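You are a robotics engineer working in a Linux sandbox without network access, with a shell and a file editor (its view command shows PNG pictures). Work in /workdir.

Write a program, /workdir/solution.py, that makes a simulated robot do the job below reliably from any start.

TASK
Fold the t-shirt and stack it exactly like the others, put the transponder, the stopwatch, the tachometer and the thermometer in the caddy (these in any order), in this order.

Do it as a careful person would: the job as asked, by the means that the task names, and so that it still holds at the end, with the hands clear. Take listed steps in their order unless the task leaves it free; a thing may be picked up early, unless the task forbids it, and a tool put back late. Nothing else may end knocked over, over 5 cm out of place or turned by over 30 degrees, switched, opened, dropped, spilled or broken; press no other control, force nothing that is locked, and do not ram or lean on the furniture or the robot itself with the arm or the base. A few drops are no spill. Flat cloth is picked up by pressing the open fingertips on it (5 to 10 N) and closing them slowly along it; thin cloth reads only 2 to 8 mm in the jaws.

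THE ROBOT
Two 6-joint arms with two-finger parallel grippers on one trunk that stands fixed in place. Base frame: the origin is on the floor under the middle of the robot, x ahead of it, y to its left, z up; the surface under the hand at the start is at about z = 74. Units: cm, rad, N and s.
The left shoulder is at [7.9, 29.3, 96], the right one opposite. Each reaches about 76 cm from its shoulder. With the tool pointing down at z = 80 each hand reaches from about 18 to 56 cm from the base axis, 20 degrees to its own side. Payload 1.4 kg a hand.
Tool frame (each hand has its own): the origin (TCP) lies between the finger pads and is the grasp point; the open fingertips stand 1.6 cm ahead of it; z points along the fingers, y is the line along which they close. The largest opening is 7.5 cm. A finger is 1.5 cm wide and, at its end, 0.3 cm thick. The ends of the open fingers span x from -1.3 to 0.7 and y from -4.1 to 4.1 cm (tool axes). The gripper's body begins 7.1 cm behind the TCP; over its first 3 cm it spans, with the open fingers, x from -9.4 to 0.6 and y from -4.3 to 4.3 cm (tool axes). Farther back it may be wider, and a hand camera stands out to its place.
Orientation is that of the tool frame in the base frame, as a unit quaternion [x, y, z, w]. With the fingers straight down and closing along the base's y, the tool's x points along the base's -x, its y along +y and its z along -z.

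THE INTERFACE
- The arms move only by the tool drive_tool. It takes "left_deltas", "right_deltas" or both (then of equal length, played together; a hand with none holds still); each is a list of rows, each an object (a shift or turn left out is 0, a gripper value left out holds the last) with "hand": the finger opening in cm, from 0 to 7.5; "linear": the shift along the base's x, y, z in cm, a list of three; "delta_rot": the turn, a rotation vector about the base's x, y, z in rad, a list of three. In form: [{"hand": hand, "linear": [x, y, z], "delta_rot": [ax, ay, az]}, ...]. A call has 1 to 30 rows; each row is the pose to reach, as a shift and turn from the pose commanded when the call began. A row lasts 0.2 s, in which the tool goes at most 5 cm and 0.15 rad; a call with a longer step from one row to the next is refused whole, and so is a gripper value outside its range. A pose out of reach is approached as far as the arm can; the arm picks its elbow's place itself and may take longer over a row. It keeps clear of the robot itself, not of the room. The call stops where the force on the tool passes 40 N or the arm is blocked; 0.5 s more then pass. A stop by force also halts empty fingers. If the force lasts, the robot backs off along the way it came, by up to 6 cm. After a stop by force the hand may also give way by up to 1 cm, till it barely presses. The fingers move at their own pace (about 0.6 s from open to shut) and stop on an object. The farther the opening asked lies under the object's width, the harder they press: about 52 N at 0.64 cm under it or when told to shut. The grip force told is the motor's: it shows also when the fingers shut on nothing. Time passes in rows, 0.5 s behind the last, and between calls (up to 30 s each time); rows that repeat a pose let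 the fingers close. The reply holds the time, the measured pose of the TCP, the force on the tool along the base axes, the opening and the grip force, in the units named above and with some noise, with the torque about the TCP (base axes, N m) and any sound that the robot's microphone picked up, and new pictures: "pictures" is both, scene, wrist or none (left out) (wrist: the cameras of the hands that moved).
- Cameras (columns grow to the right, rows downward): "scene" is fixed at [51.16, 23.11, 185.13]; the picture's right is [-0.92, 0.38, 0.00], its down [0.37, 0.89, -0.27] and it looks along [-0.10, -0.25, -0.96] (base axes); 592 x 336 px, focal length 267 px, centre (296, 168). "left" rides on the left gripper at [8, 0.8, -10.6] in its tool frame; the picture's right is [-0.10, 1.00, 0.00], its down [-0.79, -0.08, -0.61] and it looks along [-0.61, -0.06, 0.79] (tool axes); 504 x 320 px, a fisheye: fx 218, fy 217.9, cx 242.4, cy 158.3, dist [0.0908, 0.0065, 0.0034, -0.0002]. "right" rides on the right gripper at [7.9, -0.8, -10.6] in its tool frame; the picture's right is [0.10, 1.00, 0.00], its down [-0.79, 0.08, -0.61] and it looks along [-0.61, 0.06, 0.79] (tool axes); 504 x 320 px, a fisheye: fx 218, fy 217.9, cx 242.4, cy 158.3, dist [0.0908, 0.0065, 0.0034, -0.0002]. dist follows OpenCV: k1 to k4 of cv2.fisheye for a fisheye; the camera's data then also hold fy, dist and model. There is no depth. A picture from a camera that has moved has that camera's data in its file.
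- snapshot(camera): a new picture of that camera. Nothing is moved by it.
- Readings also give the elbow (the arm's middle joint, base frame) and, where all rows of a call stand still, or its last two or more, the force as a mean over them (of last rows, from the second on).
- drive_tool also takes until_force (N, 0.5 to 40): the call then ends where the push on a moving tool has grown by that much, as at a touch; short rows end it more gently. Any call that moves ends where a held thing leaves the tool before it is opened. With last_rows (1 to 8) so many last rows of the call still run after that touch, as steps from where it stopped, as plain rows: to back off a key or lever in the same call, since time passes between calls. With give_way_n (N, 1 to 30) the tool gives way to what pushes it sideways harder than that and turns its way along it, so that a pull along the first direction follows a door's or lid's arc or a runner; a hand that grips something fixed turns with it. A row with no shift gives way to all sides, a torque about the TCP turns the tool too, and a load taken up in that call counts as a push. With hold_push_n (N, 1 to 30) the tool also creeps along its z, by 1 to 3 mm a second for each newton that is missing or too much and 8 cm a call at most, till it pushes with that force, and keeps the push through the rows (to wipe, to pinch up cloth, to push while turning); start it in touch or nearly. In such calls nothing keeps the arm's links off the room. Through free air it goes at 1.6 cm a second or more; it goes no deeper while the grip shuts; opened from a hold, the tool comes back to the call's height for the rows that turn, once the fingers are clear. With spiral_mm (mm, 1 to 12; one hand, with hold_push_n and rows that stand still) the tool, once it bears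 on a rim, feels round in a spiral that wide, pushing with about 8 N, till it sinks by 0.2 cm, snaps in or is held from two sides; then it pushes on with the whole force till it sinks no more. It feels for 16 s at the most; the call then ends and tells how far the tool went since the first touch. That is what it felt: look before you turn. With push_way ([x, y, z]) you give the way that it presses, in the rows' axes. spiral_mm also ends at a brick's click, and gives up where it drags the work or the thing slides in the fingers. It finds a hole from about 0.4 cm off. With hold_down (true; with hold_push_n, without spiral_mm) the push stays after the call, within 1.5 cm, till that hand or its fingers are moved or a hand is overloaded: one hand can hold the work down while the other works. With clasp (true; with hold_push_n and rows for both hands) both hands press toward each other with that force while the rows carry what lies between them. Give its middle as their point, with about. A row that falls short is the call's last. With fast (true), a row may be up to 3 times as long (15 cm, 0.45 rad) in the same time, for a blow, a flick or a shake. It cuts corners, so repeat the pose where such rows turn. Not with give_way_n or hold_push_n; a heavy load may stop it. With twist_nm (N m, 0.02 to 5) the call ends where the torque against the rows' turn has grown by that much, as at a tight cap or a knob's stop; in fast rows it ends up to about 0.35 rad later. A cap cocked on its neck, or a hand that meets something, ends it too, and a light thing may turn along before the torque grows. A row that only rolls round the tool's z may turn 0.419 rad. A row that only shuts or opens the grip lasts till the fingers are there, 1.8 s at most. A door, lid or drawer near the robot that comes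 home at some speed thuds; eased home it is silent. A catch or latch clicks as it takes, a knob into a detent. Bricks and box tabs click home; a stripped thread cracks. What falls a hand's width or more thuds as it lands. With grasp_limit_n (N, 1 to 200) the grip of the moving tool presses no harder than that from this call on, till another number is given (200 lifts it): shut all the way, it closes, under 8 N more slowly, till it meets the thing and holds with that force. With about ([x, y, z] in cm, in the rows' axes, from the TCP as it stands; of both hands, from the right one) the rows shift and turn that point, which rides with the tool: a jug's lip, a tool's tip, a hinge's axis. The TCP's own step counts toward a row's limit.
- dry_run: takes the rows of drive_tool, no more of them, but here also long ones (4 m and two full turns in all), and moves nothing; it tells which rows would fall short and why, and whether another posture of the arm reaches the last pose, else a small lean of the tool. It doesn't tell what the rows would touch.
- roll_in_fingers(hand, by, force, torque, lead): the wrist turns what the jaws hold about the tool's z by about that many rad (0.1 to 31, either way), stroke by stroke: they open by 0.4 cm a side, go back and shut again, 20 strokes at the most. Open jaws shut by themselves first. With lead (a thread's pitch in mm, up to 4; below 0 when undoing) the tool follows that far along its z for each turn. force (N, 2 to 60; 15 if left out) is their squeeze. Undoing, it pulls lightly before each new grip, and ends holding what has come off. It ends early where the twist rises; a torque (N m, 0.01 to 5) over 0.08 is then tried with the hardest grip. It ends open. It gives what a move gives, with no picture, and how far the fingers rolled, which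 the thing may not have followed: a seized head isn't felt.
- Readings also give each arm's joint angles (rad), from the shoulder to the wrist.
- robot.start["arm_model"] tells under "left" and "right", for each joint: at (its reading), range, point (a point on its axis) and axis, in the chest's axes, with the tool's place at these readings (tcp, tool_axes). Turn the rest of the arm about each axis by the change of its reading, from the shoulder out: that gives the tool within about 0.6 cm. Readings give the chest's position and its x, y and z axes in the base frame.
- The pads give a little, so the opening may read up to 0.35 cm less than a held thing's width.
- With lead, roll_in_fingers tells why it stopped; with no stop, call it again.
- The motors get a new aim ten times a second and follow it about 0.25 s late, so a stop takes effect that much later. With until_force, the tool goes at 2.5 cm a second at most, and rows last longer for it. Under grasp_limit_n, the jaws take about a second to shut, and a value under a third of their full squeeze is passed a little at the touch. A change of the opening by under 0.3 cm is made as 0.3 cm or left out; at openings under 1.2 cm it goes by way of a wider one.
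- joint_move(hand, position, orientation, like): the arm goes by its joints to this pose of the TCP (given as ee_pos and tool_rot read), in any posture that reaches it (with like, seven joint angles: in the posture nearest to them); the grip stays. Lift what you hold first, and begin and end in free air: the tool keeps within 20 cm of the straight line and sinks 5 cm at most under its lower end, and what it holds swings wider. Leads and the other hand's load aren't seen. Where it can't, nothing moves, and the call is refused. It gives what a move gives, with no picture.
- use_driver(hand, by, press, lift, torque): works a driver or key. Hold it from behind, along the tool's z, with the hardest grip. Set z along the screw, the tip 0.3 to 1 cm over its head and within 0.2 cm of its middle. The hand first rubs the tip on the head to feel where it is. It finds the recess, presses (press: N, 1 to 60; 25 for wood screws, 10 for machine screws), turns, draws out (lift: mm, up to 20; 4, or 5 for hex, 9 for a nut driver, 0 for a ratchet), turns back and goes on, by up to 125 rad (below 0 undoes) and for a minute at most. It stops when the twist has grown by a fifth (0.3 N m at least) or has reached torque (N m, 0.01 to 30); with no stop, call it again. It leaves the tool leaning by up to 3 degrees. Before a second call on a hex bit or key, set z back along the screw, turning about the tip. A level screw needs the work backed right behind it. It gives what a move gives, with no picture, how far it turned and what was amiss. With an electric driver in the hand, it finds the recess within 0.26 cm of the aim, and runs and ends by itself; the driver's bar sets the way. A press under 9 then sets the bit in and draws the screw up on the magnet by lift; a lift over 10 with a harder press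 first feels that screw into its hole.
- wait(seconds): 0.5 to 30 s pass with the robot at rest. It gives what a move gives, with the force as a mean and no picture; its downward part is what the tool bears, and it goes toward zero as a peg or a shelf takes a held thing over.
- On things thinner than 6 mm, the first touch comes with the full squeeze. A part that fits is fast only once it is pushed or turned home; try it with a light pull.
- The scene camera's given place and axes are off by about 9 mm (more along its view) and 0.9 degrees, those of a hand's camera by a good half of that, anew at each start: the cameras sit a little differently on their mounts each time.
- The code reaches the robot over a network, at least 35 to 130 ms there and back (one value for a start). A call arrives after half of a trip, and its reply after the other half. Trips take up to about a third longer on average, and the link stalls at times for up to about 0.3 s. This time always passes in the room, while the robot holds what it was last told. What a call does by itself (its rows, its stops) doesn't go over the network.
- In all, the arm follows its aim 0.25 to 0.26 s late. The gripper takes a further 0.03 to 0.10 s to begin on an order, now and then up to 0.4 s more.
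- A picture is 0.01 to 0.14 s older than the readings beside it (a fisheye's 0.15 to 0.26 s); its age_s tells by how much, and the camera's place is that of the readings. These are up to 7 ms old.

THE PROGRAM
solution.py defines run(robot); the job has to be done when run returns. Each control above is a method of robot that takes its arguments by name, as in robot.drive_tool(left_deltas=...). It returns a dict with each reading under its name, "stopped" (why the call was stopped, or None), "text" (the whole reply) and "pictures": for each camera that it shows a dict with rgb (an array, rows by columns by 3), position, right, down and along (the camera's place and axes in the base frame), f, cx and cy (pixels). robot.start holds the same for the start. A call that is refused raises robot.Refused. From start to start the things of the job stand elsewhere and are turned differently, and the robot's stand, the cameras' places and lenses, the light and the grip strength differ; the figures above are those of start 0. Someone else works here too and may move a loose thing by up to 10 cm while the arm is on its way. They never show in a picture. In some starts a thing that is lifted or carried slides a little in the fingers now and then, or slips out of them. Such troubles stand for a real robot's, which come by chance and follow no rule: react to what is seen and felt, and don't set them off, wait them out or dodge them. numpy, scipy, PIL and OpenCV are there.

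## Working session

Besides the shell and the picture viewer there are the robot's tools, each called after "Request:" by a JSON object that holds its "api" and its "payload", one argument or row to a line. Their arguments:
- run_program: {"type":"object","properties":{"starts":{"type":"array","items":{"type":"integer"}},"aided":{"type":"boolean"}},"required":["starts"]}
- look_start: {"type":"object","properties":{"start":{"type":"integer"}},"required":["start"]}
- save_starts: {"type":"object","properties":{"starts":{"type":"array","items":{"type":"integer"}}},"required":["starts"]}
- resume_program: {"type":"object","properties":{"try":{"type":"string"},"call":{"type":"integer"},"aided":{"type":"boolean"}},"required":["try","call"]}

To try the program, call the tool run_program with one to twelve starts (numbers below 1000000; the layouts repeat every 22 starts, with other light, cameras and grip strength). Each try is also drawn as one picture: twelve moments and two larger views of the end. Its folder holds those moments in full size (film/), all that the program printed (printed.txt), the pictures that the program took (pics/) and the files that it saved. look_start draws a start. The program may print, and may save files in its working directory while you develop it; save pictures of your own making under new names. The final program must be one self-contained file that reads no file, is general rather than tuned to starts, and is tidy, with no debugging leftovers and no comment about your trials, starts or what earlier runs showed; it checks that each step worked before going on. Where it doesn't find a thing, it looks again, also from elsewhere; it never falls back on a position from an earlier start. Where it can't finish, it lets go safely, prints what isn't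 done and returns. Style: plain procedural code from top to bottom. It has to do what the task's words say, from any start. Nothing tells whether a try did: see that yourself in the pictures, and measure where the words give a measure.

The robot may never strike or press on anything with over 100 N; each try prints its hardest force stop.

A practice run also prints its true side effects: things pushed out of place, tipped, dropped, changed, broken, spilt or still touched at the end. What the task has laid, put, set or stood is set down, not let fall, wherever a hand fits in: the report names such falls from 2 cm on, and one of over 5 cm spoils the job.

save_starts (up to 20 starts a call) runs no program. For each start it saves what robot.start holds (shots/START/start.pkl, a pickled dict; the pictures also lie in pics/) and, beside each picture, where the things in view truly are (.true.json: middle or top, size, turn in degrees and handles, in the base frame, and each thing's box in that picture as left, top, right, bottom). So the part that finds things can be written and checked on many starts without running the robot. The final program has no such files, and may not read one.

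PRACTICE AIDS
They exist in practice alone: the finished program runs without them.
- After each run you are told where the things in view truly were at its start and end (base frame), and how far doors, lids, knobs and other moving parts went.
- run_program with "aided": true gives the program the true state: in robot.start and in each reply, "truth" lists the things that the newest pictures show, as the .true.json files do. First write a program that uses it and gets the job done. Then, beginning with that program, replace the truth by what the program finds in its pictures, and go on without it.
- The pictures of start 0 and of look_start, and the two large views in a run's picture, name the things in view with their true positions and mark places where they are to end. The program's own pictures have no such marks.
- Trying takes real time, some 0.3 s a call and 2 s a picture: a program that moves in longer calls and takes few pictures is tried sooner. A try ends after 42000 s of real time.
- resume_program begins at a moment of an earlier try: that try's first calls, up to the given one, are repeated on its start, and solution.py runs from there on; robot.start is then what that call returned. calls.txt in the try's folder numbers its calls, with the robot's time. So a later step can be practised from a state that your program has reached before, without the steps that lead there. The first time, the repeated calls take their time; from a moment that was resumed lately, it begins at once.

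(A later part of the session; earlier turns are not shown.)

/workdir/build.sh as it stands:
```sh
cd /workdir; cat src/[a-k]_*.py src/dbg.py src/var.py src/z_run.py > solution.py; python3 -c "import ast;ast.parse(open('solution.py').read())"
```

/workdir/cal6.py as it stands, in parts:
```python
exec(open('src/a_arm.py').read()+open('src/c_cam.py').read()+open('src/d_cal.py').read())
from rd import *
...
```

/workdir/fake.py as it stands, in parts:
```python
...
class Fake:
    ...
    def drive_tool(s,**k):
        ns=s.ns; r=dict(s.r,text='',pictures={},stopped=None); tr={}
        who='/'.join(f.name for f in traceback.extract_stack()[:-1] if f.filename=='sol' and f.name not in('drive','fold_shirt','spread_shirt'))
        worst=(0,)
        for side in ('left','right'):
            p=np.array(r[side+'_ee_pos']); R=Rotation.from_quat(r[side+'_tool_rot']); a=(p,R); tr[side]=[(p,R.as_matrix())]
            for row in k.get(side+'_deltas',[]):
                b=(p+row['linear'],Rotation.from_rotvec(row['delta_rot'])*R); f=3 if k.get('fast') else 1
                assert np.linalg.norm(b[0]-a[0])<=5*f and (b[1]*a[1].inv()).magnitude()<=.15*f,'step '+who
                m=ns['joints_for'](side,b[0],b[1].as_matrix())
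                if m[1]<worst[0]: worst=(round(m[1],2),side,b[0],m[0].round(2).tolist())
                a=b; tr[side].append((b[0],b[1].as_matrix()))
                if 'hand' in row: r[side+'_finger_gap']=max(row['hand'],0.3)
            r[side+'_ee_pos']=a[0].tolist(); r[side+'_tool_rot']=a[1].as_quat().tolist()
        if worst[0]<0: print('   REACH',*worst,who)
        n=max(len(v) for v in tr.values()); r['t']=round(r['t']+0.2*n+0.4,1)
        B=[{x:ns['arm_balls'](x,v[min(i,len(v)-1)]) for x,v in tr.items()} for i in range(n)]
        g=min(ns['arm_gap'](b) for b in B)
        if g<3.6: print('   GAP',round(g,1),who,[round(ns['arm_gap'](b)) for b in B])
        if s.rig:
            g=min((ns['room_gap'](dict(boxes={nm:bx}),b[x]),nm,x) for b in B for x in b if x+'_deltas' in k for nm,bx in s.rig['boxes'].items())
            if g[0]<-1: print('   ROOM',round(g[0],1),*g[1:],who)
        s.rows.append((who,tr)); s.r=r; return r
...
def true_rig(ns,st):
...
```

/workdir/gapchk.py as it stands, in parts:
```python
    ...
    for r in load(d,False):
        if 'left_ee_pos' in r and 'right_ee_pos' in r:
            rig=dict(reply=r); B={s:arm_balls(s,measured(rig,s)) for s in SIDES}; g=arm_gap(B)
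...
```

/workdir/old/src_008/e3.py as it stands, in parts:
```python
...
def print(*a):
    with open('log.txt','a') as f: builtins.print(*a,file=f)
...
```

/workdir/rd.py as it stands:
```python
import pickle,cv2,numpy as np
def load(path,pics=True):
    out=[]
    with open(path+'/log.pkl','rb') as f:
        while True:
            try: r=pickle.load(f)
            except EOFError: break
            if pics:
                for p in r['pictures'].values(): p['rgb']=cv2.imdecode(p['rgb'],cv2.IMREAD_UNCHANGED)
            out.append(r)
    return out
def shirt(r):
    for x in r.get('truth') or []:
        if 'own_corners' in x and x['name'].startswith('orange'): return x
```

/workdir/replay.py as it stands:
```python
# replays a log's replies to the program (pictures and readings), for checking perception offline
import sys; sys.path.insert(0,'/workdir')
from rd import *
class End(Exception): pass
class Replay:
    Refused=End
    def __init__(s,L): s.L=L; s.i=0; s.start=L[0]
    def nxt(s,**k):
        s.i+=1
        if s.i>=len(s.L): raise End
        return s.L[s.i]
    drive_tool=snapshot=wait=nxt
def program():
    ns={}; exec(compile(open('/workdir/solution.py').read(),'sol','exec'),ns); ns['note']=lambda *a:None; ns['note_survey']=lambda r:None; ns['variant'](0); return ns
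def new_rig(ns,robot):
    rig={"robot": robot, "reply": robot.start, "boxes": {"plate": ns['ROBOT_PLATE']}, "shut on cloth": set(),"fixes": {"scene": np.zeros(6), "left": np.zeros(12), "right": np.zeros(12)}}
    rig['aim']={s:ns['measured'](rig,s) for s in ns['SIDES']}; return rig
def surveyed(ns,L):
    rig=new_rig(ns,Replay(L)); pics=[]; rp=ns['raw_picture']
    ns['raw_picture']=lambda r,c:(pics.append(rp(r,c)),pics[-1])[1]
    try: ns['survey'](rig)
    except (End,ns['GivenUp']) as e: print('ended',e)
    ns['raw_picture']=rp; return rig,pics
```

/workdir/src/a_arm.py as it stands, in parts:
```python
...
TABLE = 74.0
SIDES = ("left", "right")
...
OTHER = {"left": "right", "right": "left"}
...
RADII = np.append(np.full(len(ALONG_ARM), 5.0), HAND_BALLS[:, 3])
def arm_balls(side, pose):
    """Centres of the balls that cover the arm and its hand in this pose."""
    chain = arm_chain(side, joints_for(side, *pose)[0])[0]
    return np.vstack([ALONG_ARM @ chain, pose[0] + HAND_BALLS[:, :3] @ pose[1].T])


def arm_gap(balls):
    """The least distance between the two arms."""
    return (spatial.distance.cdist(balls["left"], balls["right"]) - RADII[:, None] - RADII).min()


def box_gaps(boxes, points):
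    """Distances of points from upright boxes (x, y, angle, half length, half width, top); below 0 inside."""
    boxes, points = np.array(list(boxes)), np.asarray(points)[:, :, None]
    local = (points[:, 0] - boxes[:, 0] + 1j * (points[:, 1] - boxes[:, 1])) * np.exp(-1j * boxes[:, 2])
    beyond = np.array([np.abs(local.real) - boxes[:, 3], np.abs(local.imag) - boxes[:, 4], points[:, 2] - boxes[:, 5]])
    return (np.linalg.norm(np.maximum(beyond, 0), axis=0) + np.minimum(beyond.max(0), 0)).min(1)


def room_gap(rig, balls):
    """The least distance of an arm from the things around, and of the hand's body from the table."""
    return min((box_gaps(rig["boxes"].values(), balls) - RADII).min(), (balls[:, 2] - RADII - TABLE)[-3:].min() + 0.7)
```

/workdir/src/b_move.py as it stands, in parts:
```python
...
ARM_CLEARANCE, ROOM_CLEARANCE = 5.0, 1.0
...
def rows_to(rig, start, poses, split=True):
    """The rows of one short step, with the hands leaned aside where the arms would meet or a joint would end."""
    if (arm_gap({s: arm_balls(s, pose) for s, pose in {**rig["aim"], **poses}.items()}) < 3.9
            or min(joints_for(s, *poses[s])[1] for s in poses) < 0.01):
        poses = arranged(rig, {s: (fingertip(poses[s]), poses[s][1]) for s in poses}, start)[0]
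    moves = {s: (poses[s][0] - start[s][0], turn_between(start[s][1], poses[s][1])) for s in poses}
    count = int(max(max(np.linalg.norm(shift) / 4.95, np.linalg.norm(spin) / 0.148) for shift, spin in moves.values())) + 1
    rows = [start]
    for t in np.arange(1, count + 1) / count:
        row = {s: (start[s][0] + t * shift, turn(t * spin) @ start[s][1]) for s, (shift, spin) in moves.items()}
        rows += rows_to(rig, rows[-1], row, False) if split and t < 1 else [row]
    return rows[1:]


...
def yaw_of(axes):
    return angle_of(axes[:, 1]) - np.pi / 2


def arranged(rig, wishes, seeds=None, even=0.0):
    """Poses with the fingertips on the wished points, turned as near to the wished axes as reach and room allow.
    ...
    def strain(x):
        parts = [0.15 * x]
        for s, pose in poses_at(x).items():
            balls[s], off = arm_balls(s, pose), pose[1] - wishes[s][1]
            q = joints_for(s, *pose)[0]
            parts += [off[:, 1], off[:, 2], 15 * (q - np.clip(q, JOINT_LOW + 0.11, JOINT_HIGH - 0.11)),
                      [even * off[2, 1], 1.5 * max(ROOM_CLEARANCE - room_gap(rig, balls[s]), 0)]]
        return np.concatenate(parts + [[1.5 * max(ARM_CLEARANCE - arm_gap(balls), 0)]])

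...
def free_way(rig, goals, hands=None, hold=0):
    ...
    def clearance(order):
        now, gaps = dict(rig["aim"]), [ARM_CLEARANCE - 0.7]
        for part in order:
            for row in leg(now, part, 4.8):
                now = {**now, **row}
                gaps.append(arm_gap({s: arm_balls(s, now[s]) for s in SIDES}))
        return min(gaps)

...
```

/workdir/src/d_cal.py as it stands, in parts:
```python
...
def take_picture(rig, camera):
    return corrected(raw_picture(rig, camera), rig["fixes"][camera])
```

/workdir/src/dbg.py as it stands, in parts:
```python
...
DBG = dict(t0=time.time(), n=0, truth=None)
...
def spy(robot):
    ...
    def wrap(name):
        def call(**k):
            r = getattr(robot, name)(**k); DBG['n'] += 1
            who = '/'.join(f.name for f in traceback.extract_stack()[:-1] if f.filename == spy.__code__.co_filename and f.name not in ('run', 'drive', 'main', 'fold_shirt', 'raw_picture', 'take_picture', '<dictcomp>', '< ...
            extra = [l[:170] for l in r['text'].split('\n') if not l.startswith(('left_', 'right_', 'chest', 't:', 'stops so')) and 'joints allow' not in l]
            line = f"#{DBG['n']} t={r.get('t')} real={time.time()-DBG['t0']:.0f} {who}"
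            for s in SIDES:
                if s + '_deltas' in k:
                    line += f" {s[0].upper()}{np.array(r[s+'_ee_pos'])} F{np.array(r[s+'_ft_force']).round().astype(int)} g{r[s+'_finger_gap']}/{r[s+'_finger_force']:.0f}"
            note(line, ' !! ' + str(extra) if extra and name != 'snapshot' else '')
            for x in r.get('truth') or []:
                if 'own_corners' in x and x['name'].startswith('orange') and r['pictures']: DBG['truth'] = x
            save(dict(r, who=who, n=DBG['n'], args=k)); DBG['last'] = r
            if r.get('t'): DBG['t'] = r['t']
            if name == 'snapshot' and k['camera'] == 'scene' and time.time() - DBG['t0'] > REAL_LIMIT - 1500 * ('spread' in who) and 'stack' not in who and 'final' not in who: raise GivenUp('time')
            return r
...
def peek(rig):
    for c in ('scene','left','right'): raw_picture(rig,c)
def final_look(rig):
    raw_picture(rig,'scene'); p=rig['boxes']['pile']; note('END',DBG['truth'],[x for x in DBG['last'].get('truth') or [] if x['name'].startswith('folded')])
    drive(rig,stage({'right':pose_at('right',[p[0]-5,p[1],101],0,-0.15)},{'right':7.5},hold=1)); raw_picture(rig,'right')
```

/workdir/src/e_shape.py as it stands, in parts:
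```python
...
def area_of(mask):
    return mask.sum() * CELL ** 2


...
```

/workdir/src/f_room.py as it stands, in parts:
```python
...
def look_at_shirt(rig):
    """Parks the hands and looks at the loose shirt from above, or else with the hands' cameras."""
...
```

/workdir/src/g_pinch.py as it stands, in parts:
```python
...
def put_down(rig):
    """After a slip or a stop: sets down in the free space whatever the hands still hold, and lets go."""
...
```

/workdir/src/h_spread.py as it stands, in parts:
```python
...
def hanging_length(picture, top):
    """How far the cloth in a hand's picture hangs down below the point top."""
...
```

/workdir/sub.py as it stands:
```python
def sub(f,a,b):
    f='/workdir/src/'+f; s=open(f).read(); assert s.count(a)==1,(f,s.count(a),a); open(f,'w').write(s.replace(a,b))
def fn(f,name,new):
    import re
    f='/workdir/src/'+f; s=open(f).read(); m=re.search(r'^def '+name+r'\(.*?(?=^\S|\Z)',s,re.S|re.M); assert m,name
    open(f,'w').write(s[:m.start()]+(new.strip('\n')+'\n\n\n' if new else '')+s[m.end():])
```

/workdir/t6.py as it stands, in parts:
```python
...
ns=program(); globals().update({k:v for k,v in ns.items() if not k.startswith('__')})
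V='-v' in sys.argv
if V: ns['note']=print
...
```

```bash
cd /workdir && cat > t7.py <<'EOF'
import sys
sys.argv=['x','0']
src=open('t6.py').read().replace("V='-v' in sys.argv","""V=False
def ar(rig,w,seeds=None,even=0.0):
    p,c=arranged(rig,w,seeds,even); import traceback
    if 'stack_packet' in [f.name for f in traceback.extract_stack()] and len(w)==2:
        B={s:arm_balls(s,p[s]) for s in SIDES}; D=spatial.distance.cdist(B['left'],B['right'])-RADII[:,None]-RADII
        print(traceback.extract_stack()[-2].name,round(c,2),round(D.min(),1),np.unravel_index(D.argmin(),D.shape),*[(w[s][0],p[s][1][:,2].round(2).tolist(),round(yaw_of(p[s][1]),2)) for s in SIDES])
    return p,c
ns['arranged']=ar
""")
exec(src)
EOF
python3 t7.py | sed 's/array//g' | cut -c1-200
```

```text
-- 0 middle 3.1
   ROOM -2.3 transponder left lay_by_side/pinch
   ROOM -2.3 transponder left lay_by_side/glide
   ROOM -1.1 beyond the things left fold_hem/fold_over/pinch
   ROOM -1.1 beyond the things left fold_hem/fold_over/glide
plan_pinch 4.46 4.4 (19, 16) (([52.5, 25.4, 74. ]), [-0.07, -0.12, -0.99], -0.07) (([36.5, 25.4, 74. ]), [0.47, 0.35, -0.81], 0.06)
plan_pinch 6.43 4.2 (16, 16) (([52.5, 25.4, 74. ]), [-0.17, 0.0, -0.99], -1.96) (([36.5, 25.4, 74. ]), [0.36, 0.42, -0.83], 0.09)
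plan_pinch 5.39 4.5 (19, 19) (([52.5, 25.4, 74. ]), [-0.07, -0.09, -0.99], -0.02) (([36.5, 25.4, 74. ]), [0.21, 0.42, -0.88], -3.17)
rows_to 5.45 2.8 (19, 16) (([52.9, 25.3, 85. ]), [0.02, -0.15, -0.99], -0.01) (([36.3, 25.2, 85. ]), [0.36, 0.4, -0.84], 0.07)
rows_to 0.01 5.0 (19, 16) (([52.8, 25.3, 81.2]), [-0.02, -0.19, -0.98], -0.04) (([36.3, 25.2, 81.2]), [0.43, 0.44, -0.78], 0.06)
rows_to 0.01 5.0 (5, 13) (([52.7, 25.3, 77.5]), [-0.05, -0.15, -0.99], -0.04) (([36.3, 25.2, 77.5]), [0.45, 0.42, -0.79], 0.05)
   GAP 2.8 stack_packet/pinch [48, 50, 49, 45, 41, 37, 33, 29, 25, 21, 17, 13, 9, 6, 4, 3, 5, 5, 5, 5, 5, 5, 5, 5, 5, 5, 4, 4, 4]
glide 0.32 5.0 (19, 16) (([52.5, 19.4, 83. ]), [-0.02, -0.27, -0.96], -0.13) (([36.5, 19.4, 83. ]), [0.49, 0.31, -0.82], 0.01)
glide 0.48 5.0 (19, 16) (([52.5,  8.5, 93.9]), [0.13, -0.48, -0.87], -0.17) (([36.5,  8.5, 93.9]), [0.43, 0.3, -0.85], -0.03)
glide 0.32 5.0 (19, 16) (([ 46.1,   4.4, 101.5]), [0.2, -0.32, -0.93], 0.15) (([ 32.9,  -4.5, 101.5]), [0.11, 0.27, -0.96], 0.4)
glide 0.27 5.0 (19, 16) (([ 32.5,  -7.3, 101.5]), [0.08, -0.23, -0.97], 0.88) (([ 29. , -22.9, 101.5]), [0.05, 0.24, -0.97], 0.99)
glide 0.59 5.0 (19, 10) (([ 20.5, -26.4, 101.5]), [-0.09, -0.49, -0.87], 0.79) (([ 22.5, -42.3, 101.5]), [0.15, -0.1, -0.98], 1.52)
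glide 0.55 5.0 (19, 10) (([ 18.5, -26.4,  98.5]), [-0.18, -0.43, -0.89], 0.76) (([ 20.5, -42.3,  98.5]), [0.05, -0.08, -1.0], 1.52)
glide 0.49 5.0 (19, 13) (([ 20.2, -26.1,  94.5]), [-0.14, -0.36, -0.92], 0.78) (([ 22.1, -42. ,  94.5]), [-0.01, -0.06, -1.0], -4.71)
glide 0.45 5.8 (19, 16) (([ 27. , -25.3,  89.5]), [-0.29, -0.43, -0.85], 0.91) (([ 29. , -41.1,  89.5]), [-0.29, -0.04, -0.96], -4.62)
glide 0.56 7.7 (19, 16) (([ 33.4, -24.5,  83.1]), [-0.36, -0.57, -0.74], 1.0) (([ 35.4, -40.3,  83.1]), [-0.52, -0.06, -0.85], -4.64)
glide 0.6 7.5 (14, 16) (([ 36.4, -24.1,  80.1]), [-0.29, -0.59, -0.75], 1.05) (([ 38.4, -40. ,  80.1]), [-0.52, -0.09, -0.85], -4.65)
   sim 114.0 cpu 5.9
```

```bash
cd /workdir && python3 - <<'EOF'
from sub import *
fn('a_arm.py','arm_gap','''
def arm_gaps(balls):
    """The distances between the balls of one arm and those of the other."""
    return (spatial.distance.cdist(balls["left"], balls["right"]) - RADII[:, None] - RADII).ravel()
''')
fn('a_arm.py','room_gap','''
def room_gaps(rig, balls):
    """The distances of an arm's balls from the things around, and of the hand's body from the table."""
    return np.append(box_gaps(rig["boxes"].values(), balls) - RADII, (balls[:, 2] - RADII - TABLE)[-3:] + 0.7)
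''')
sub('b_move.py','''arm_gap({s: arm_balls(s, pose) for s, pose in {**rig["aim"], **poses}.items()}) < 3.9''','''arm_gaps({s: arm_balls(s, pose) for s, pose in {**rig["aim"], **poses}.items()}).min() < 3.9''')
sub('b_move.py','''[even * off[2, 1], 1.5 * max(ROOM_CLEARANCE - room_gap(rig, balls[s]), 0)]]''','''[even * off[2, 1]], 1.5 * np.maximum(ROOM_CLEARANCE - room_gaps(rig, balls[s]), 0)]''')
sub('b_move.py','''[[1.5 * max(ARM_CLEARANCE - arm_gap(balls), 0)]]''','''[1.5 * np.maximum(ARM_CLEARANCE - arm_gaps(balls), 0)]''')
sub('b_move.py','''gaps.append(arm_gap({s: arm_balls(s, now[s]) for s in SIDES}))''','''gaps.append(arm_gaps({s: arm_balls(s, now[s]) for s in SIDES}).min())''')
s=open('fake.py').read()
s=s.replace("ns['arm_gap'](b)","ns['arm_gaps'](b).min()").replace("ns['room_gap'](dict(boxes={nm:bx}),b[x])","ns['room_gaps'](dict(boxes={nm:bx}),b[x]).min()")
open('fake.py','w').write(s)
EOF
sh build.sh; (python3 t6.py 0 1 2 3 4 5 6 7 8 9 10 > v/a.txt 2>&1 & python3 t6.py 11 12 13 14 15 16 17 18 19 20 21 > v/b.txt 2>&1; wait); cat v/a.txt v/b.txt | grep -v 'ROOM\|^--' | cut -c1-200 | tr '\n' ' '; grep -c ROOM v/a.txt v/b.txt
```

```text
   sim 115.2 cpu 6.1    sim 115.2 cpu 6.6    sim 118.2 cpu 6.1    sim 117.2 cpu 5.5    sim 119.0 cpu 5.8    sim 125.8 cpu 6.2    sim 118.4 cpu 5.8    sim 118.2 cpu 5.5    sim 120.2 cpu 5.6    sim 120.2 cpu 6.7    sim 120.0 cpu 7.1    sim 116.4 cpu 6.0    sim 115.8 cpu 6.2    sim 116.4 cpu 6.7    sim 127.4 cpu 7.5    sim 117.0 cpu 5.7    sim 120.4 cpu 5.7    sim 114.0 cpu 6.0    sim 116.2 cpu 5.9    sim 115.4 cpu 6.1    sim 120.6 cpu 6.3    sim 116.8 cpu 5.6 v/a.txt:14
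v/b.txt:17
```

```bash
cd /workdir && python3 - <<'EOF'
from replay import *
from fake import *
ns=program(); globals().update({k:v for k,v in ns.items() if not k.startswith('__')})
f,rig=true_rig(ns,3); DBG['last']=f.start
print(hanging_length(take_picture(rig,'left'),np.array([47,0,135.]))); peek(rig); final_look(rig); put_down(rig)
rig['shut on cloth']={'left'}; put_down(rig); rig['shut on cloth']={'left','right'}; put_down(rig); print(area_of(look_at_shirt(rig)[0]))
for d in ('runs/008_start1','runs/008_start2','runs/008_start3'):
    L=load(d); last=None
    for r in L[:22]:
        if r.get('left_ee_pos'): last=r
        for s in SIDES:
            if last[s+'_ee_pos'][2]>128 and OTHER[s] in r['pictures']:
                t=shirt(r); print(d,r['n'],round(hanging_length(r['pictures'][OTHER[s]],np.array(last[s+'_ee_pos'])),1),t and round(last[s+'_ee_pos'][2]-min(c[2] for c in t['own_corners']),1))
EOF
```

```text
54
276.375
runs/008_start1 4 40.3 41.3
runs/008_start1 6 40.6 41.2
runs/008_start1 8 40.6 41.3
runs/008_start2 4 40.3 39.9
runs/008_start2 6 41.3 39.7
runs/008_start2 8 40.6 39.7
runs/008_start2 11 40.6 40.4
runs/008_start2 13 41.4 40.4
runs/008_start2 15 40.9 40.4
runs/008_start2 18 40.4 40.4
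runs/008_start2 20 41.2 40.4
runs/008_start3 4 52.1 54.5
runs/008_start3 6 53.7 54.7
runs/008_start3 8 53.1 54.7
```

Request:
{"api": "run_program", "payload": {
  "starts": [0,1,2,3,4,5,6,7,8,9,10,11],
  "aided": true
}}

```text
start 0: the program ran to its end; ended at 223 s after 81 calls; force stops 0; side effects: none; picture: runs/010_start0/film.png
truly, at the start (base frame, cm): orange club t-shirt middle [44.0, 0.3, 77.7], its own corners (two of the hem, then the upper outer ends) [[45.2, -6.5, 74.2], [42.2, -2.1, 74.2], [43.0, 11.3, 74.1], [50.3, -1.1, 74.5]], the middle of its top edge [44.7, 3.7, 79.8], 16% lying open; transponder middle [40.1, 29.0, 74.8], turned -88.0 degrees; race caddy top [28.2, 36.7, 74.4], turned -90.0 degrees; stopwatch middle [51.9, 40.1, 74.8], turned 148.0 degrees; tachometer middle [40.3, 39.9, 74.9], turned 169.0 degrees; thermometer middle [63.9, 26.0, 74.9], turned -144.0 degrees; caddy middle [28.2, 36.7, 75.7], turned -90.0 degrees; folded club t-shirt middle [30.4, -32.9, 77.1], turned -83.0 degrees; folded club t-shirt middle [30.7, -33.3, 75.0], turned -85.0 degrees
truly, at the end (base frame, cm): orange club t-shirt middle [44.8, 2.8, 76.9], its own corners (two of the hem, then the upper outer ends) [[43.1, 9.5, 83.0], [44.9, 8.0, 74.2], [48.9, -5.6, 74.8], [44.6, 6.8, 75.7]], the middle of its top edge [44.1, 4.1, 81.0], 18% lying open; transponder middle [40.4, 29.4, 74.8], turned -87.0 degrees; race caddy top [28.2, 36.7, 74.4], turned -90.0 degrees; stopwatch middle [51.9, 40.1, 74.8], turned 148.0 degrees; tachometer middle [40.3, 39.9, 74.9], turned 169.0 degrees; thermometer middle [63.9, 26.0, 74.9], turned -144.0 degrees; folded club t-shirt middle [30.4, -32.9, 77.1], turned -83.0 degrees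; folded club t-shirt middle [30.7, -33.3, 75.0], turned -85.0 degrees; caddy middle [28.2, 36.7, 75.7], turned -90.0 degrees

start 1: the program ran to its end; ended at 204 s after 75 calls; force stops 1, the hardest at 114 N; side effects: none; picture: runs/010_start1/film.png
truly, at the start (base frame, cm): orange club t-shirt middle [42.1, -4.5, 77.5], its own corners (two of the hem, then the upper outer ends) [[50.2, -5.0, 74.2], [42.6, -6.8, 74.1], [40.4, 5.3, 74.1], [48.2, -11.8, 74.3]], the middle of its top edge [33.0, 0.8, 74.1], 17% lying open; transponder middle [51.3, 25.2, 74.8], turned -5.0 degrees; race caddy top [28.2, 31.7, 74.4], turned -90.0 degrees; stopwatch middle [44.9, 30.3, 74.8], turned 82.0 degrees; tachometer middle [53.6, 36.7, 74.9], turned -153.0 degrees; thermometer middle [60.6, 24.1, 74.9], turned 121.0 degrees; caddy middle [28.2, 31.7, 75.7], turned -90.0 degrees; folded club t-shirt middle [28.9, -39.5, 77.1], turned -89.0 degrees; folded club t-shirt middle [28.7, -40.3, 75.0], turned -92.0 degrees
truly, at the end (base frame, cm): orange club t-shirt middle [33.9, -33.1, 78.1], its own corners (two of the hem, then the upper outer ends) [[37.4, -31.4, 80.3], [35.7, -43.5, 80.8], [44.0, -31.4, 74.3], [35.4, -24.2, 74.9]], the middle of its top edge [44.9, -27.5, 74.2], 29% lying open; transponder middle [51.3, 25.2, 74.8], turned -5.0 degrees; race caddy top [27.7, 32.4, 74.4], turned -89.0 degrees; stopwatch middle [44.9, 30.3, 74.8], turned 82.0 degrees; tachometer middle [53.6, 36.7, 74.9], turned -153.0 degrees; thermometer middle [60.6, 24.1, 74.9], turned 121.0 degrees; folded club t-shirt middle [28.8, -39.8, 77.1], turned -90.0 degrees; folded club t-shirt middle [28.7, -40.6, 75.0], turned -93.0 degrees; caddy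 middle [27.7, 32.4, 75.7], turned -89.0 degrees
truly, parts that move: bit case lid turns from 0 (shut) to 180 (open) degrees: 180 at the start, 180 to 180 on the way, 180 at the end

start 2: the program ran to its end; ended at 200 s after 70 calls; force stops 0; side effects: none; picture: runs/010_start2/film.png
truly, at the start (base frame, cm): orange club t-shirt middle [43.9, 2.5, 77.5], its own corners (two of the hem, then the upper outer ends) [[35.8, 2.9, 74.2], [43.4, 4.8, 74.1], [45.6, -7.3, 74.1], [37.8, 9.8, 74.3]], the middle of its top edge [53.0, -2.8, 74.1], 17% lying open; transponder middle [43.2, 30.4, 74.8], turned -109.0 degrees; race caddy top [28.2, 36.7, 74.4], turned -90.0 degrees; stopwatch middle [44.0, 40.7, 74.8], turned -36.0 degrees; tachometer middle [52.8, 39.0, 74.9], turned -1.0 degrees; thermometer middle [61.3, 30.1, 74.9], turned 45.0 degrees; caddy middle [28.2, 36.7, 75.7], turned -90.0 degrees; folded club t-shirt middle [29.7, -37.7, 77.1], turned -92.0 degrees; folded club t-shirt middle [29.4, -38.7, 75.0], turned -94.0 degrees
truly, at the end (base frame, cm): orange club t-shirt middle [39.6, -5.1, 74.9], its own corners (two of the hem, then the upper outer ends) [[23.7, 14.4, 76.3], [41.4, 16.5, 74.2], [64.1, -5.8, 74.4], [33.3, -20.0, 74.1]], the middle of its top edge [44.0, -24.8, 74.6], 68% lying open; transponder middle [43.2, 30.4, 74.8], turned -109.0 degrees; race caddy top [28.2, 36.7, 74.4], turned -90.0 degrees; stopwatch middle [44.0, 40.7, 74.8], turned -36.0 degrees; tachometer middle [52.8, 39.0, 74.9], turned -1.0 degrees; thermometer middle [61.3, 30.1, 74.9], turned 45.0 degrees; folded club t-shirt middle [29.7, -37.7, 77.1], turned -92.0 degrees; folded club t-shirt middle [29.4, -38.7, 75.0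], turned -94.0 degrees; caddy middle [28.2, 36.7, 75.7], turned -90.0 degrees; bit case lid middle [22.9, -76.0, 76.4], turned to 180.0 degrees (shut 0.0, open 180.0)
truly, parts that move: bit case lid turns from 0 (shut) to 180 (open) degrees: 180 at the start, 180 to 180 on the way, 180 at the end
Not done: time

start 3: the program ran to its end; ended at 181 s after 67 calls; force stops 0; side effects: none; picture: runs/010_start3/film.png
truly, at the start (base frame, cm): orange club t-shirt middle [44.0, 5.3, 77.7], its own corners (two of the hem, then the upper outer ends) [[45.2, -1.5, 74.2], [42.2, 2.9, 74.2], [43.0, 16.3, 74.1], [50.3, 3.9, 74.5]], the middle of its top edge [44.7, 8.7, 79.8], 16% lying open; transponder middle [44.0, 33.5, 74.8], turned -105.0 degrees; race caddy top [28.2, 41.7, 74.4], turned -90.0 degrees; stopwatch middle [55.4, 50.1, 74.8], turned -87.0 degrees; tachometer middle [51.2, 43.2, 74.9], turned 72.0 degrees; thermometer middle [59.4, 32.2, 74.9], turned -13.0 degrees; caddy middle [28.2, 41.7, 75.7], turned -90.0 degrees; folded club t-shirt middle [30.1, -32.8, 77.1], turned -89.0 degrees; folded club t-shirt middle [29.9, -33.6, 75.0], turned -91.0 degrees
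truly, at the end (base frame, cm): orange club t-shirt middle [46.6, 10.2, 74.5], its own corners (two of the hem, then the upper outer ends) [[66.4, -12.1, 74.2], [33.3, -16.8, 75.1], [20.4, 16.0, 75.4], [61.4, 21.3, 74.1]], the middle of its top edge [44.0, 30.8, 74.4], 92% lying open; transponder middle [44.0, 33.5, 74.8], turned -105.0 degrees; race caddy top [28.2, 41.7, 74.4], turned -90.0 degrees; stopwatch middle [55.4, 50.1, 74.8], turned -87.0 degrees; tachometer middle [51.2, 43.2, 74.9], turned 72.0 degrees; thermometer middle [59.4, 32.2, 74.9], turned -13.0 degrees; folded club t-shirt middle [30.1, -32.8, 77.1], turned -89.0 degrees; caddy middle [28.2, 41.7, 75.7], turned -90.0 degrees; folded club t-shirt middle [29.9, -33.6, 75.0], turned -91.0 degrees; bit case lid middle [22.9, -71.0, 76.4], turned to 180.0 degrees (shut 0.0, open 180.0)
truly, parts that move: bit case lid turns from 0 (shut) to 180 (open) degrees: 180 at the start, 180 to 180 on the way, 180 at the end
Not done: time

start 4: the program ran to its end; ended at 184 s after 71 calls; force stops 0; side effects: none; picture: runs/010_start4/film.png
truly, at the start (base frame, cm): orange club t-shirt middle [44.0, -4.7, 77.7], its own corners (two of the hem, then the upper outer ends) [[45.2, -11.5, 74.2], [42.2, -7.1, 74.2], [43.0, 6.3, 74.1], [50.3, -6.1, 74.5]], the middle of its top edge [44.7, -1.3, 79.8], 16% lying open; transponder middle [64.3, 21.9, 74.8], turned -147.0 degrees; race caddy top [28.2, 31.7, 74.4], turned -90.0 degrees; stopwatch middle [55.1, 39.6, 74.8], turned -80.0 degrees; tachometer middle [42.2, 31.2, 74.9], turned -6.0 degrees; thermometer middle [48.8, 25.7, 74.9], turned -32.0 degrees; caddy middle [28.2, 31.7, 75.7], turned -90.0 degrees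; folded club t-shirt middle [30.1, -42.8, 77.1], turned -89.0 degrees; folded club t-shirt middle [29.9, -43.6, 75.0], turned -91.0 degrees
truly, at the end (base frame, cm): orange club t-shirt middle [35.8, -5.2, 74.9], its own corners (two of the hem, then the upper outer ends) [[49.7, -11.8, 75.1], [29.3, -27.2, 77.0], [51.1, -16.2, 74.4], [30.3, 17.5, 75.8]], the middle of its top edge [43.8, 9.3, 74.2], 52% lying open; transponder middle [64.3, 21.9, 74.8], turned -147.0 degrees; race caddy top [28.2, 31.7, 74.4], turned -90.0 degrees; stopwatch middle [55.1, 39.6, 74.8], turned -80.0 degrees; tachometer middle [42.2, 31.2, 74.9], turned -6.0 degrees; thermometer middle [48.8, 25.7, 74.9], turned -32.0 degrees; folded club t-shirt middle [30.1, -42.8, 77.1], turned -89.0 degrees; caddy middle [28.2, 31.7, 75.7], turned -90.0 degrees; folded club t-shirt middle [29.9, -43.6, 75.0], turned -91.0 degrees; bit case lid middle [22.9, -81.0, 76.4], turned to 180.0 degrees (shut 0.0, open 180.0); crumpled tissue middle [39.9, -78.4, 76.7]
truly, parts that move: bit case lid turns from 0 (shut) to 180 (open) degrees: 180 at the start, 180 to 180 on the way, 180 at the end
Not done: time

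start 5: the program ran to its end; ended at 197 s after 74 calls; force stops 0; side effects: none; picture: runs/010_start5/film.png
truly, at the start (base frame, cm): orange club t-shirt middle [47.0, 7.7, 77.7], its own corners (two of the hem, then the upper outer ends) [[45.8, 14.5, 74.2], [48.8, 10.0, 74.2], [48.0, -3.3, 74.1], [40.7, 9.1, 74.5]], the middle of its top edge [46.3, 4.3, 79.8], 17% lying open; transponder middle [46.2, 33.2, 74.8], turned -71.0 degrees; race caddy top [33.2, 41.7, 74.4], turned -90.0 degrees; stopwatch middle [59.9, 41.8, 74.8], turned 97.0 degrees; tachometer middle [47.4, 55.3, 74.9], turned 98.0 degrees; thermometer middle [57.7, 32.3, 74.9], turned -62.0 degrees; caddy middle [33.2, 41.7, 75.7], turned -90.0 degrees; folded club t-shirt middle [37.8, -32.0, 77.1], turned -87.0 degrees; folded club t-shirt middle [37.7, -32.6, 75.0], turned -90.0 degrees
truly, at the end (base frame, cm): orange club t-shirt middle [41.2, 3.1, 74.9], its own corners (two of the hem, then the upper outer ends) [[50.7, -19.5, 74.2], [35.6, -19.2, 74.2], [28.9, 13.1, 76.5], [65.0, 9.5, 74.2]], the middle of its top edge [40.7, 23.8, 74.2], 69% lying open; transponder middle [46.2, 33.2, 74.8], turned -71.0 degrees; race caddy top [33.2, 41.7, 74.4], turned -90.0 degrees; stopwatch middle [59.9, 41.8, 74.8], turned 97.0 degrees; tachometer middle [47.4, 55.3, 74.9], turned 98.0 degrees; thermometer middle [57.7, 32.3, 74.9], turned -62.0 degrees; caddy middle [33.2, 41.7, 75.7], turned -90.0 degrees; folded club t-shirt middle [37.8, -32.0, 77.1], turned -87.0 degrees; folded club t-shirt middle [37.7, -32.6, 75.0], turned -90.0 degrees; bit case lid middle [27.9, -71.0, 76.4], turned to 180.0 degrees (shut 0.0, open 180.0)
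truly, parts that move: bit case lid turns from 0 (shut) to 180 (open) degrees: 180 at the start, 180 to 180 on the way, 180 at the end
Not done: time

start 6: the program ran to its end; ended at 182 s after 69 calls; force stops 0; side effects: none; picture: runs/010_start6/film.png
truly, at the start (base frame, cm): orange club t-shirt middle [44.0, 0.3, 77.7], its own corners (two of the hem, then the upper outer ends) [[45.2, -6.5, 74.2], [42.2, -2.1, 74.2], [43.0, 11.3, 74.1], [50.3, -1.1, 74.5]], the middle of its top edge [44.7, 3.7, 79.8], 16% lying open; transponder middle [43.4, 28.9, 74.8], turned 20.0 degrees; race caddy top [28.2, 36.7, 74.4], turned -90.0 degrees; stopwatch middle [53.9, 34.3, 74.8], turned 107.0 degrees; tachometer middle [62.2, 32.8, 74.9], turned -78.0 degrees; thermometer middle [51.7, 26.2, 74.9], turned 130.0 degrees; caddy middle [28.2, 36.7, 75.7], turned -90.0 degrees; folded club t-shirt middle [32.0, -37.2, 77.1], turned -94.0 degrees; folded club t-shirt middle [31.7, -38.4, 75.0], turned -96.0 degrees
truly, at the end (base frame, cm): orange club t-shirt middle [35.3, 1.0, 74.8], its own corners (two of the hem, then the upper outer ends) [[47.6, 0.2, 76.2], [27.8, -18.5, 76.8], [55.3, -11.9, 74.1], [24.2, 24.7, 76.5]], the middle of its top edge [46.3, 13.6, 74.6], 56% lying open; transponder middle [43.4, 28.9, 74.8], turned 20.0 degrees; race caddy top [28.2, 36.7, 74.4], turned -90.0 degrees; stopwatch middle [53.9, 34.3, 74.8], turned 107.0 degrees; tachometer middle [62.2, 32.8, 74.9], turned -78.0 degrees; thermometer middle [51.7, 26.2, 74.9], turned 130.0 degrees; folded club t-shirt middle [32.0, -37.2, 77.1], turned -94.0 degrees; folded club t-shirt middle [31.7, -38.4, 75.0], turned -96.0 degrees; caddy middle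 [28.2, 36.7, 75.7], turned -90.0 degrees; bit case lid middle [22.9, -76.0, 76.4], turned to 180.0 degrees (shut 0.0, open 180.0)
truly, parts that move: bit case lid turns from 0 (shut) to 180 (open) degrees: 180 at the start, 180 to 180 on the way, 180 at the end
Not done: time

start 7: the program ran to its end; ended at 224 s after 80 calls; force stops 0; side effects: none; picture: runs/010_start7/film.png
truly, at the start (base frame, cm): orange club t-shirt middle [44.0, 5.3, 77.7], its own corners (two of the hem, then the upper outer ends) [[45.2, -1.5, 74.2], [42.2, 3.0, 74.2], [43.0, 16.3, 74.1], [50.3, 3.9, 74.5]], the middle of its top edge [44.7, 8.7, 79.8], 16% lying open; transponder middle [41.6, 33.4, 74.8], turned -40.0 degrees; race caddy top [28.2, 41.7, 74.4], turned -90.0 degrees; stopwatch middle [50.6, 48.0, 74.8], turned 93.0 degrees; tachometer middle [49.7, 37.9, 74.9], turned -80.0 degrees; thermometer middle [53.9, 29.7, 74.9], turned 82.0 degrees; caddy middle [28.2, 41.7, 75.7], turned -90.0 degrees; folded club t-shirt middle [30.0, -32.2, 77.1], turned -88.0 degrees; folded club t-shirt middle [29.7, -33.0, 75.0], turned -91.0 degrees
truly, at the end (base frame, cm): orange club t-shirt middle [43.8, 2.5, 76.4], its own corners (two of the hem, then the upper outer ends) [[56.0, -5.8, 74.2], [50.8, -2.5, 78.2], [41.0, -2.4, 75.6], [47.9, 12.9, 74.1]], the middle of its top edge [44.6, 11.0, 80.3], 23% lying open; transponder middle [41.6, 33.4, 74.8], turned -40.0 degrees; race caddy top [28.2, 41.7, 74.4], turned -90.0 degrees; stopwatch middle [50.6, 48.0, 74.8], turned 93.0 degrees; tachometer middle [49.7, 37.9, 74.9], turned -80.0 degrees; thermometer middle [54.0, 29.9, 74.9], turned 81.0 degrees; folded club t-shirt middle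 [29.9, -32.7, 77.1], turned -88.0 degrees; folded club t-shirt middle [29.7, -33.3, 75.0], turned -91.0 degrees; caddy middle [28.2, 41.7, 75.7], turned -90.0 degrees
truly, parts that move: bit case lid turns from 0 (shut) to 180 (open) degrees: 180 at the start, 180 to 180 on the way, 180 at the end

start 8: the program ran to its end; ended at 163 s after 76 calls; force stops 0; side effects: none; picture: runs/010_start8/film.png
truly, at the start (base frame, cm): orange club t-shirt middle [42.0, -2.3, 77.7], its own corners (two of the hem, then the upper outer ends) [[40.8, 4.5, 74.2], [43.8, 0.0, 74.2], [43.0, -13.3, 74.1], [35.7, -0.9, 74.5]], the middle of its top edge [41.3, -5.7, 79.8], 17% lying open; transponder middle [53.3, 21.9, 74.8], turned 101.0 degrees; race caddy top [28.2, 31.7, 74.4], turned -90.0 degrees; stopwatch middle [47.3, 41.0, 74.8], turned -34.0 degrees; tachometer middle [47.1, 32.0, 74.9], turned 1.0 degrees; thermometer middle [62.6, 22.6, 74.9], turned 158.0 degrees; caddy middle [28.2, 31.7, 75.7], turned -90.0 degrees; folded club t-shirt middle [29.0, -42.2, 77.1], turned -88.0 degrees; folded club t-shirt middle [28.8, -43.0, 75.0], turned -91.0 degrees
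truly, at the end (base frame, cm): orange club t-shirt middle [34.2, -0.1, 74.7], its own corners (two of the hem, then the upper outer ends) [[27.1, 22.2, 74.9], [48.1, 1.8, 76.9], [26.2, -27.7, 76.3], [48.1, 16.6, 74.3]], the middle of its top edge [45.1, -10.9, 74.2], 51% lying open; transponder middle [53.3, 21.9, 74.8], turned 101.0 degrees; race caddy top [28.2, 31.7, 74.4], turned -90.0 degrees; stopwatch middle [47.3, 41.0, 74.8], turned -34.0 degrees; tachometer middle [47.1, 32.0, 74.9], turned 1.0 degrees; thermometer middle [62.6, 22.6, 74.9], turned 158.0 degrees; caddy middle [28.2, 31.7, 75.7], turned -90.0 degrees
truly, parts that move: bit case lid turns from 0 (shut) to 180 (open) degrees: 180 at the start, 180 to 180 on the way, 180 at the end
Not done: the shirt could not be spread flat

start 9: the program ran to its end; ended at 227 s after 83 calls; force stops 1, the hardest at 44 N; side effects: none; picture: runs/010_start9/film.png
truly, at the start (base frame, cm): orange club t-shirt middle [42.0, 7.7, 77.7], its own corners (two of the hem, then the upper outer ends) [[40.8, 14.5, 74.2], [43.8, 10.0, 74.2], [43.0, -3.3, 74.1], [35.7, 9.1, 74.5]], the middle of its top edge [41.3, 4.3, 79.8], 17% lying open; transponder middle [47.8, 36.0, 74.8], turned -71.0 degrees; race caddy top [28.2, 41.7, 74.4], turned -90.0 degrees; stopwatch middle [43.4, 45.5, 74.8], turned -99.0 degrees; tachometer middle [43.8, 53.5, 74.9], turned -145.0 degrees; thermometer middle [61.8, 34.0, 74.9], turned 114.0 degrees; caddy middle [28.2, 41.7, 75.7], turned -90.0 degrees; folded club t-shirt middle [31.1, -33.0, 77.1], turned -91.0 degrees; folded club t-shirt middle [30.8, -33.9, 75.0], turned -93.0 degrees
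truly, at the end (base frame, cm): orange club t-shirt middle [28.9, -28.8, 79.3], its own corners (two of the hem, then the upper outer ends) [[25.3, -16.4, 79.3], [32.7, -28.6, 84.7], [23.4, -46.2, 76.8], [32.9, -17.8, 74.2]], the middle of its top edge [25.4, -40.1, 80.7], 25% lying open; transponder middle [47.8, 36.0, 74.8], turned -71.0 degrees; race caddy top [28.3, 42.2, 74.4], turned -90.0 degrees; stopwatch middle [43.4, 45.5, 74.8], turned -99.0 degrees; tachometer middle [43.8, 53.5, 74.9], turned -145.0 degrees; thermometer middle [61.8, 34.0, 74.9], turned 114.0 degrees; folded club t-shirt middle [31.1, -33.0, 77.1], turned -91.0 degrees; folded club t-shirt middle [30.8, -33.9, 75.0], turned -93.0 degrees; caddy middle [28.3, 42.2, 75.7], turned -90.0 degrees; washing basket middle [61.7, -33.9, 78.2], turned 1.0 degrees
truly, parts that move: bit case lid turns from 0 (shut) to 180 (open) degrees: 180 at the start, 180 to 180 on the way, 180 at the end

start 10: the program ran to its end; ended at 171 s after 65 calls; force stops 1, the hardest at 69 N; side effects: none; picture: runs/010_start10/film.png
truly, at the start (base frame, cm): orange club t-shirt middle [43.9, 12.5, 77.5], its own corners (two of the hem, then the upper outer ends) [[35.8, 12.9, 74.2], [43.4, 14.8, 74.1], [45.6, 2.7, 74.1], [37.8, 19.8, 74.3]], the middle of its top edge [53.0, 7.2, 74.1], 17% lying open; transponder middle [43.1, 40.7, 74.8], turned -5.0 degrees; race caddy top [28.2, 46.7, 74.4], turned -90.0 degrees; stopwatch middle [44.0, 50.7, 74.8], turned -44.0 degrees; tachometer middle [66.4, 47.5, 74.9], turned 44.0 degrees; thermometer middle [52.1, 35.9, 74.9], turned -164.0 degrees; caddy middle [28.2, 46.7, 75.7], turned -90.0 degrees; folded club t-shirt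 middle [30.6, -21.0, 77.1], turned -87.0 degrees; folded club t-shirt middle [30.6, -21.6, 75.0], turned -89.0 degrees
truly, at the end (base frame, cm): orange club t-shirt middle [45.0, 24.0, 75.5], its own corners (two of the hem, then the upper outer ends) [[52.2, 30.8, 78.4], [39.8, 37.6, 75.8], [42.2, 24.5, 77.1], [48.4, 22.6, 75.5]], the middle of its top edge [48.2, 35.4, 74.4], 25% lying open; transponder middle [43.1, 40.7, 74.8], turned -5.0 degrees; race caddy top [28.2, 46.7, 74.4], turned -90.0 degrees; stopwatch middle [44.0, 50.7, 74.8], turned -44.0 degrees; tachometer middle [66.4, 47.5, 74.9], turned 44.0 degrees; thermometer middle [52.1, 35.9, 74.9], turned -164.0 degrees; folded club t-shirt middle [30.6, -21.2, 77.1], turned -87.0 degrees; folded club t-shirt middle [30.6, -21.6, 75.0], turned -89.0 degrees; caddy middle [28.2, 46.7, 75.7], turned -90.0 degrees

start 11: the program ran to its end; ended at 206 s after 78 calls; force stops 0; side effects: none; picture: runs/010_start11/film.png
truly, at the start (base frame, cm): orange club t-shirt middle [42.1, -4.5, 77.5], its own corners (two of the hem, then the upper outer ends) [[50.2, -5.0, 74.2], [42.6, -6.8, 74.1], [40.4, 5.3, 74.1], [48.2, -11.8, 74.3]], the middle of its top edge [33.0, 0.8, 74.1], 17% lying open; transponder middle [51.3, 21.9, 74.8], turned 65.0 degrees; race caddy top [28.2, 31.7, 74.4], turned -90.0 degrees; stopwatch middle [69.4, 28.3, 74.8], turned 88.0 degrees; tachometer middle [43.7, 43.1, 74.9], turned 36.0 degrees; thermometer middle [59.5, 22.5, 74.9], turned -110.0 degrees; caddy middle [28.2, 31.7, 75.7], turned -90.0 degrees; folded club t-shirt middle [29.7, -39.5, 77.1], turned -91.0 degrees; folded club t-shirt middle [29.5, -40.5, 75.0], turned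 -94.0 degrees
truly, at the end (base frame, cm): orange club t-shirt middle [33.6, -30.7, 78.6], its own corners (two of the hem, then the upper outer ends) [[35.4, -30.3, 83.0], [38.6, -47.5, 79.0], [28.7, -28.6, 76.8], [41.4, -29.3, 77.5]], the middle of its top edge [27.2, -31.2, 78.3], 24% lying open; transponder middle [50.0, 20.6, 74.8], turned 79.0 degrees; race caddy top [28.2, 31.8, 74.4], turned -90.0 degrees; stopwatch middle [69.4, 28.3, 74.8], turned 88.0 degrees; tachometer middle [43.7, 43.1, 74.9], turned 36.0 degrees; thermometer middle [59.5, 22.5, 74.9], turned -110.0 degrees; folded club t-shirt middle [29.7, -39.5, 77.1], turned -91.0 degrees; folded club t-shirt middle [29.5, -40.5, 75.0], turned -94.0 degrees; caddy middle [28.2, 31.8, 75.7], turned -90.0 degrees
truly, parts that move: bit case lid turns from 0 (shut) to 180 (open) degrees: 180 at the start, 180 to 180 on the way, 180 at the end
```

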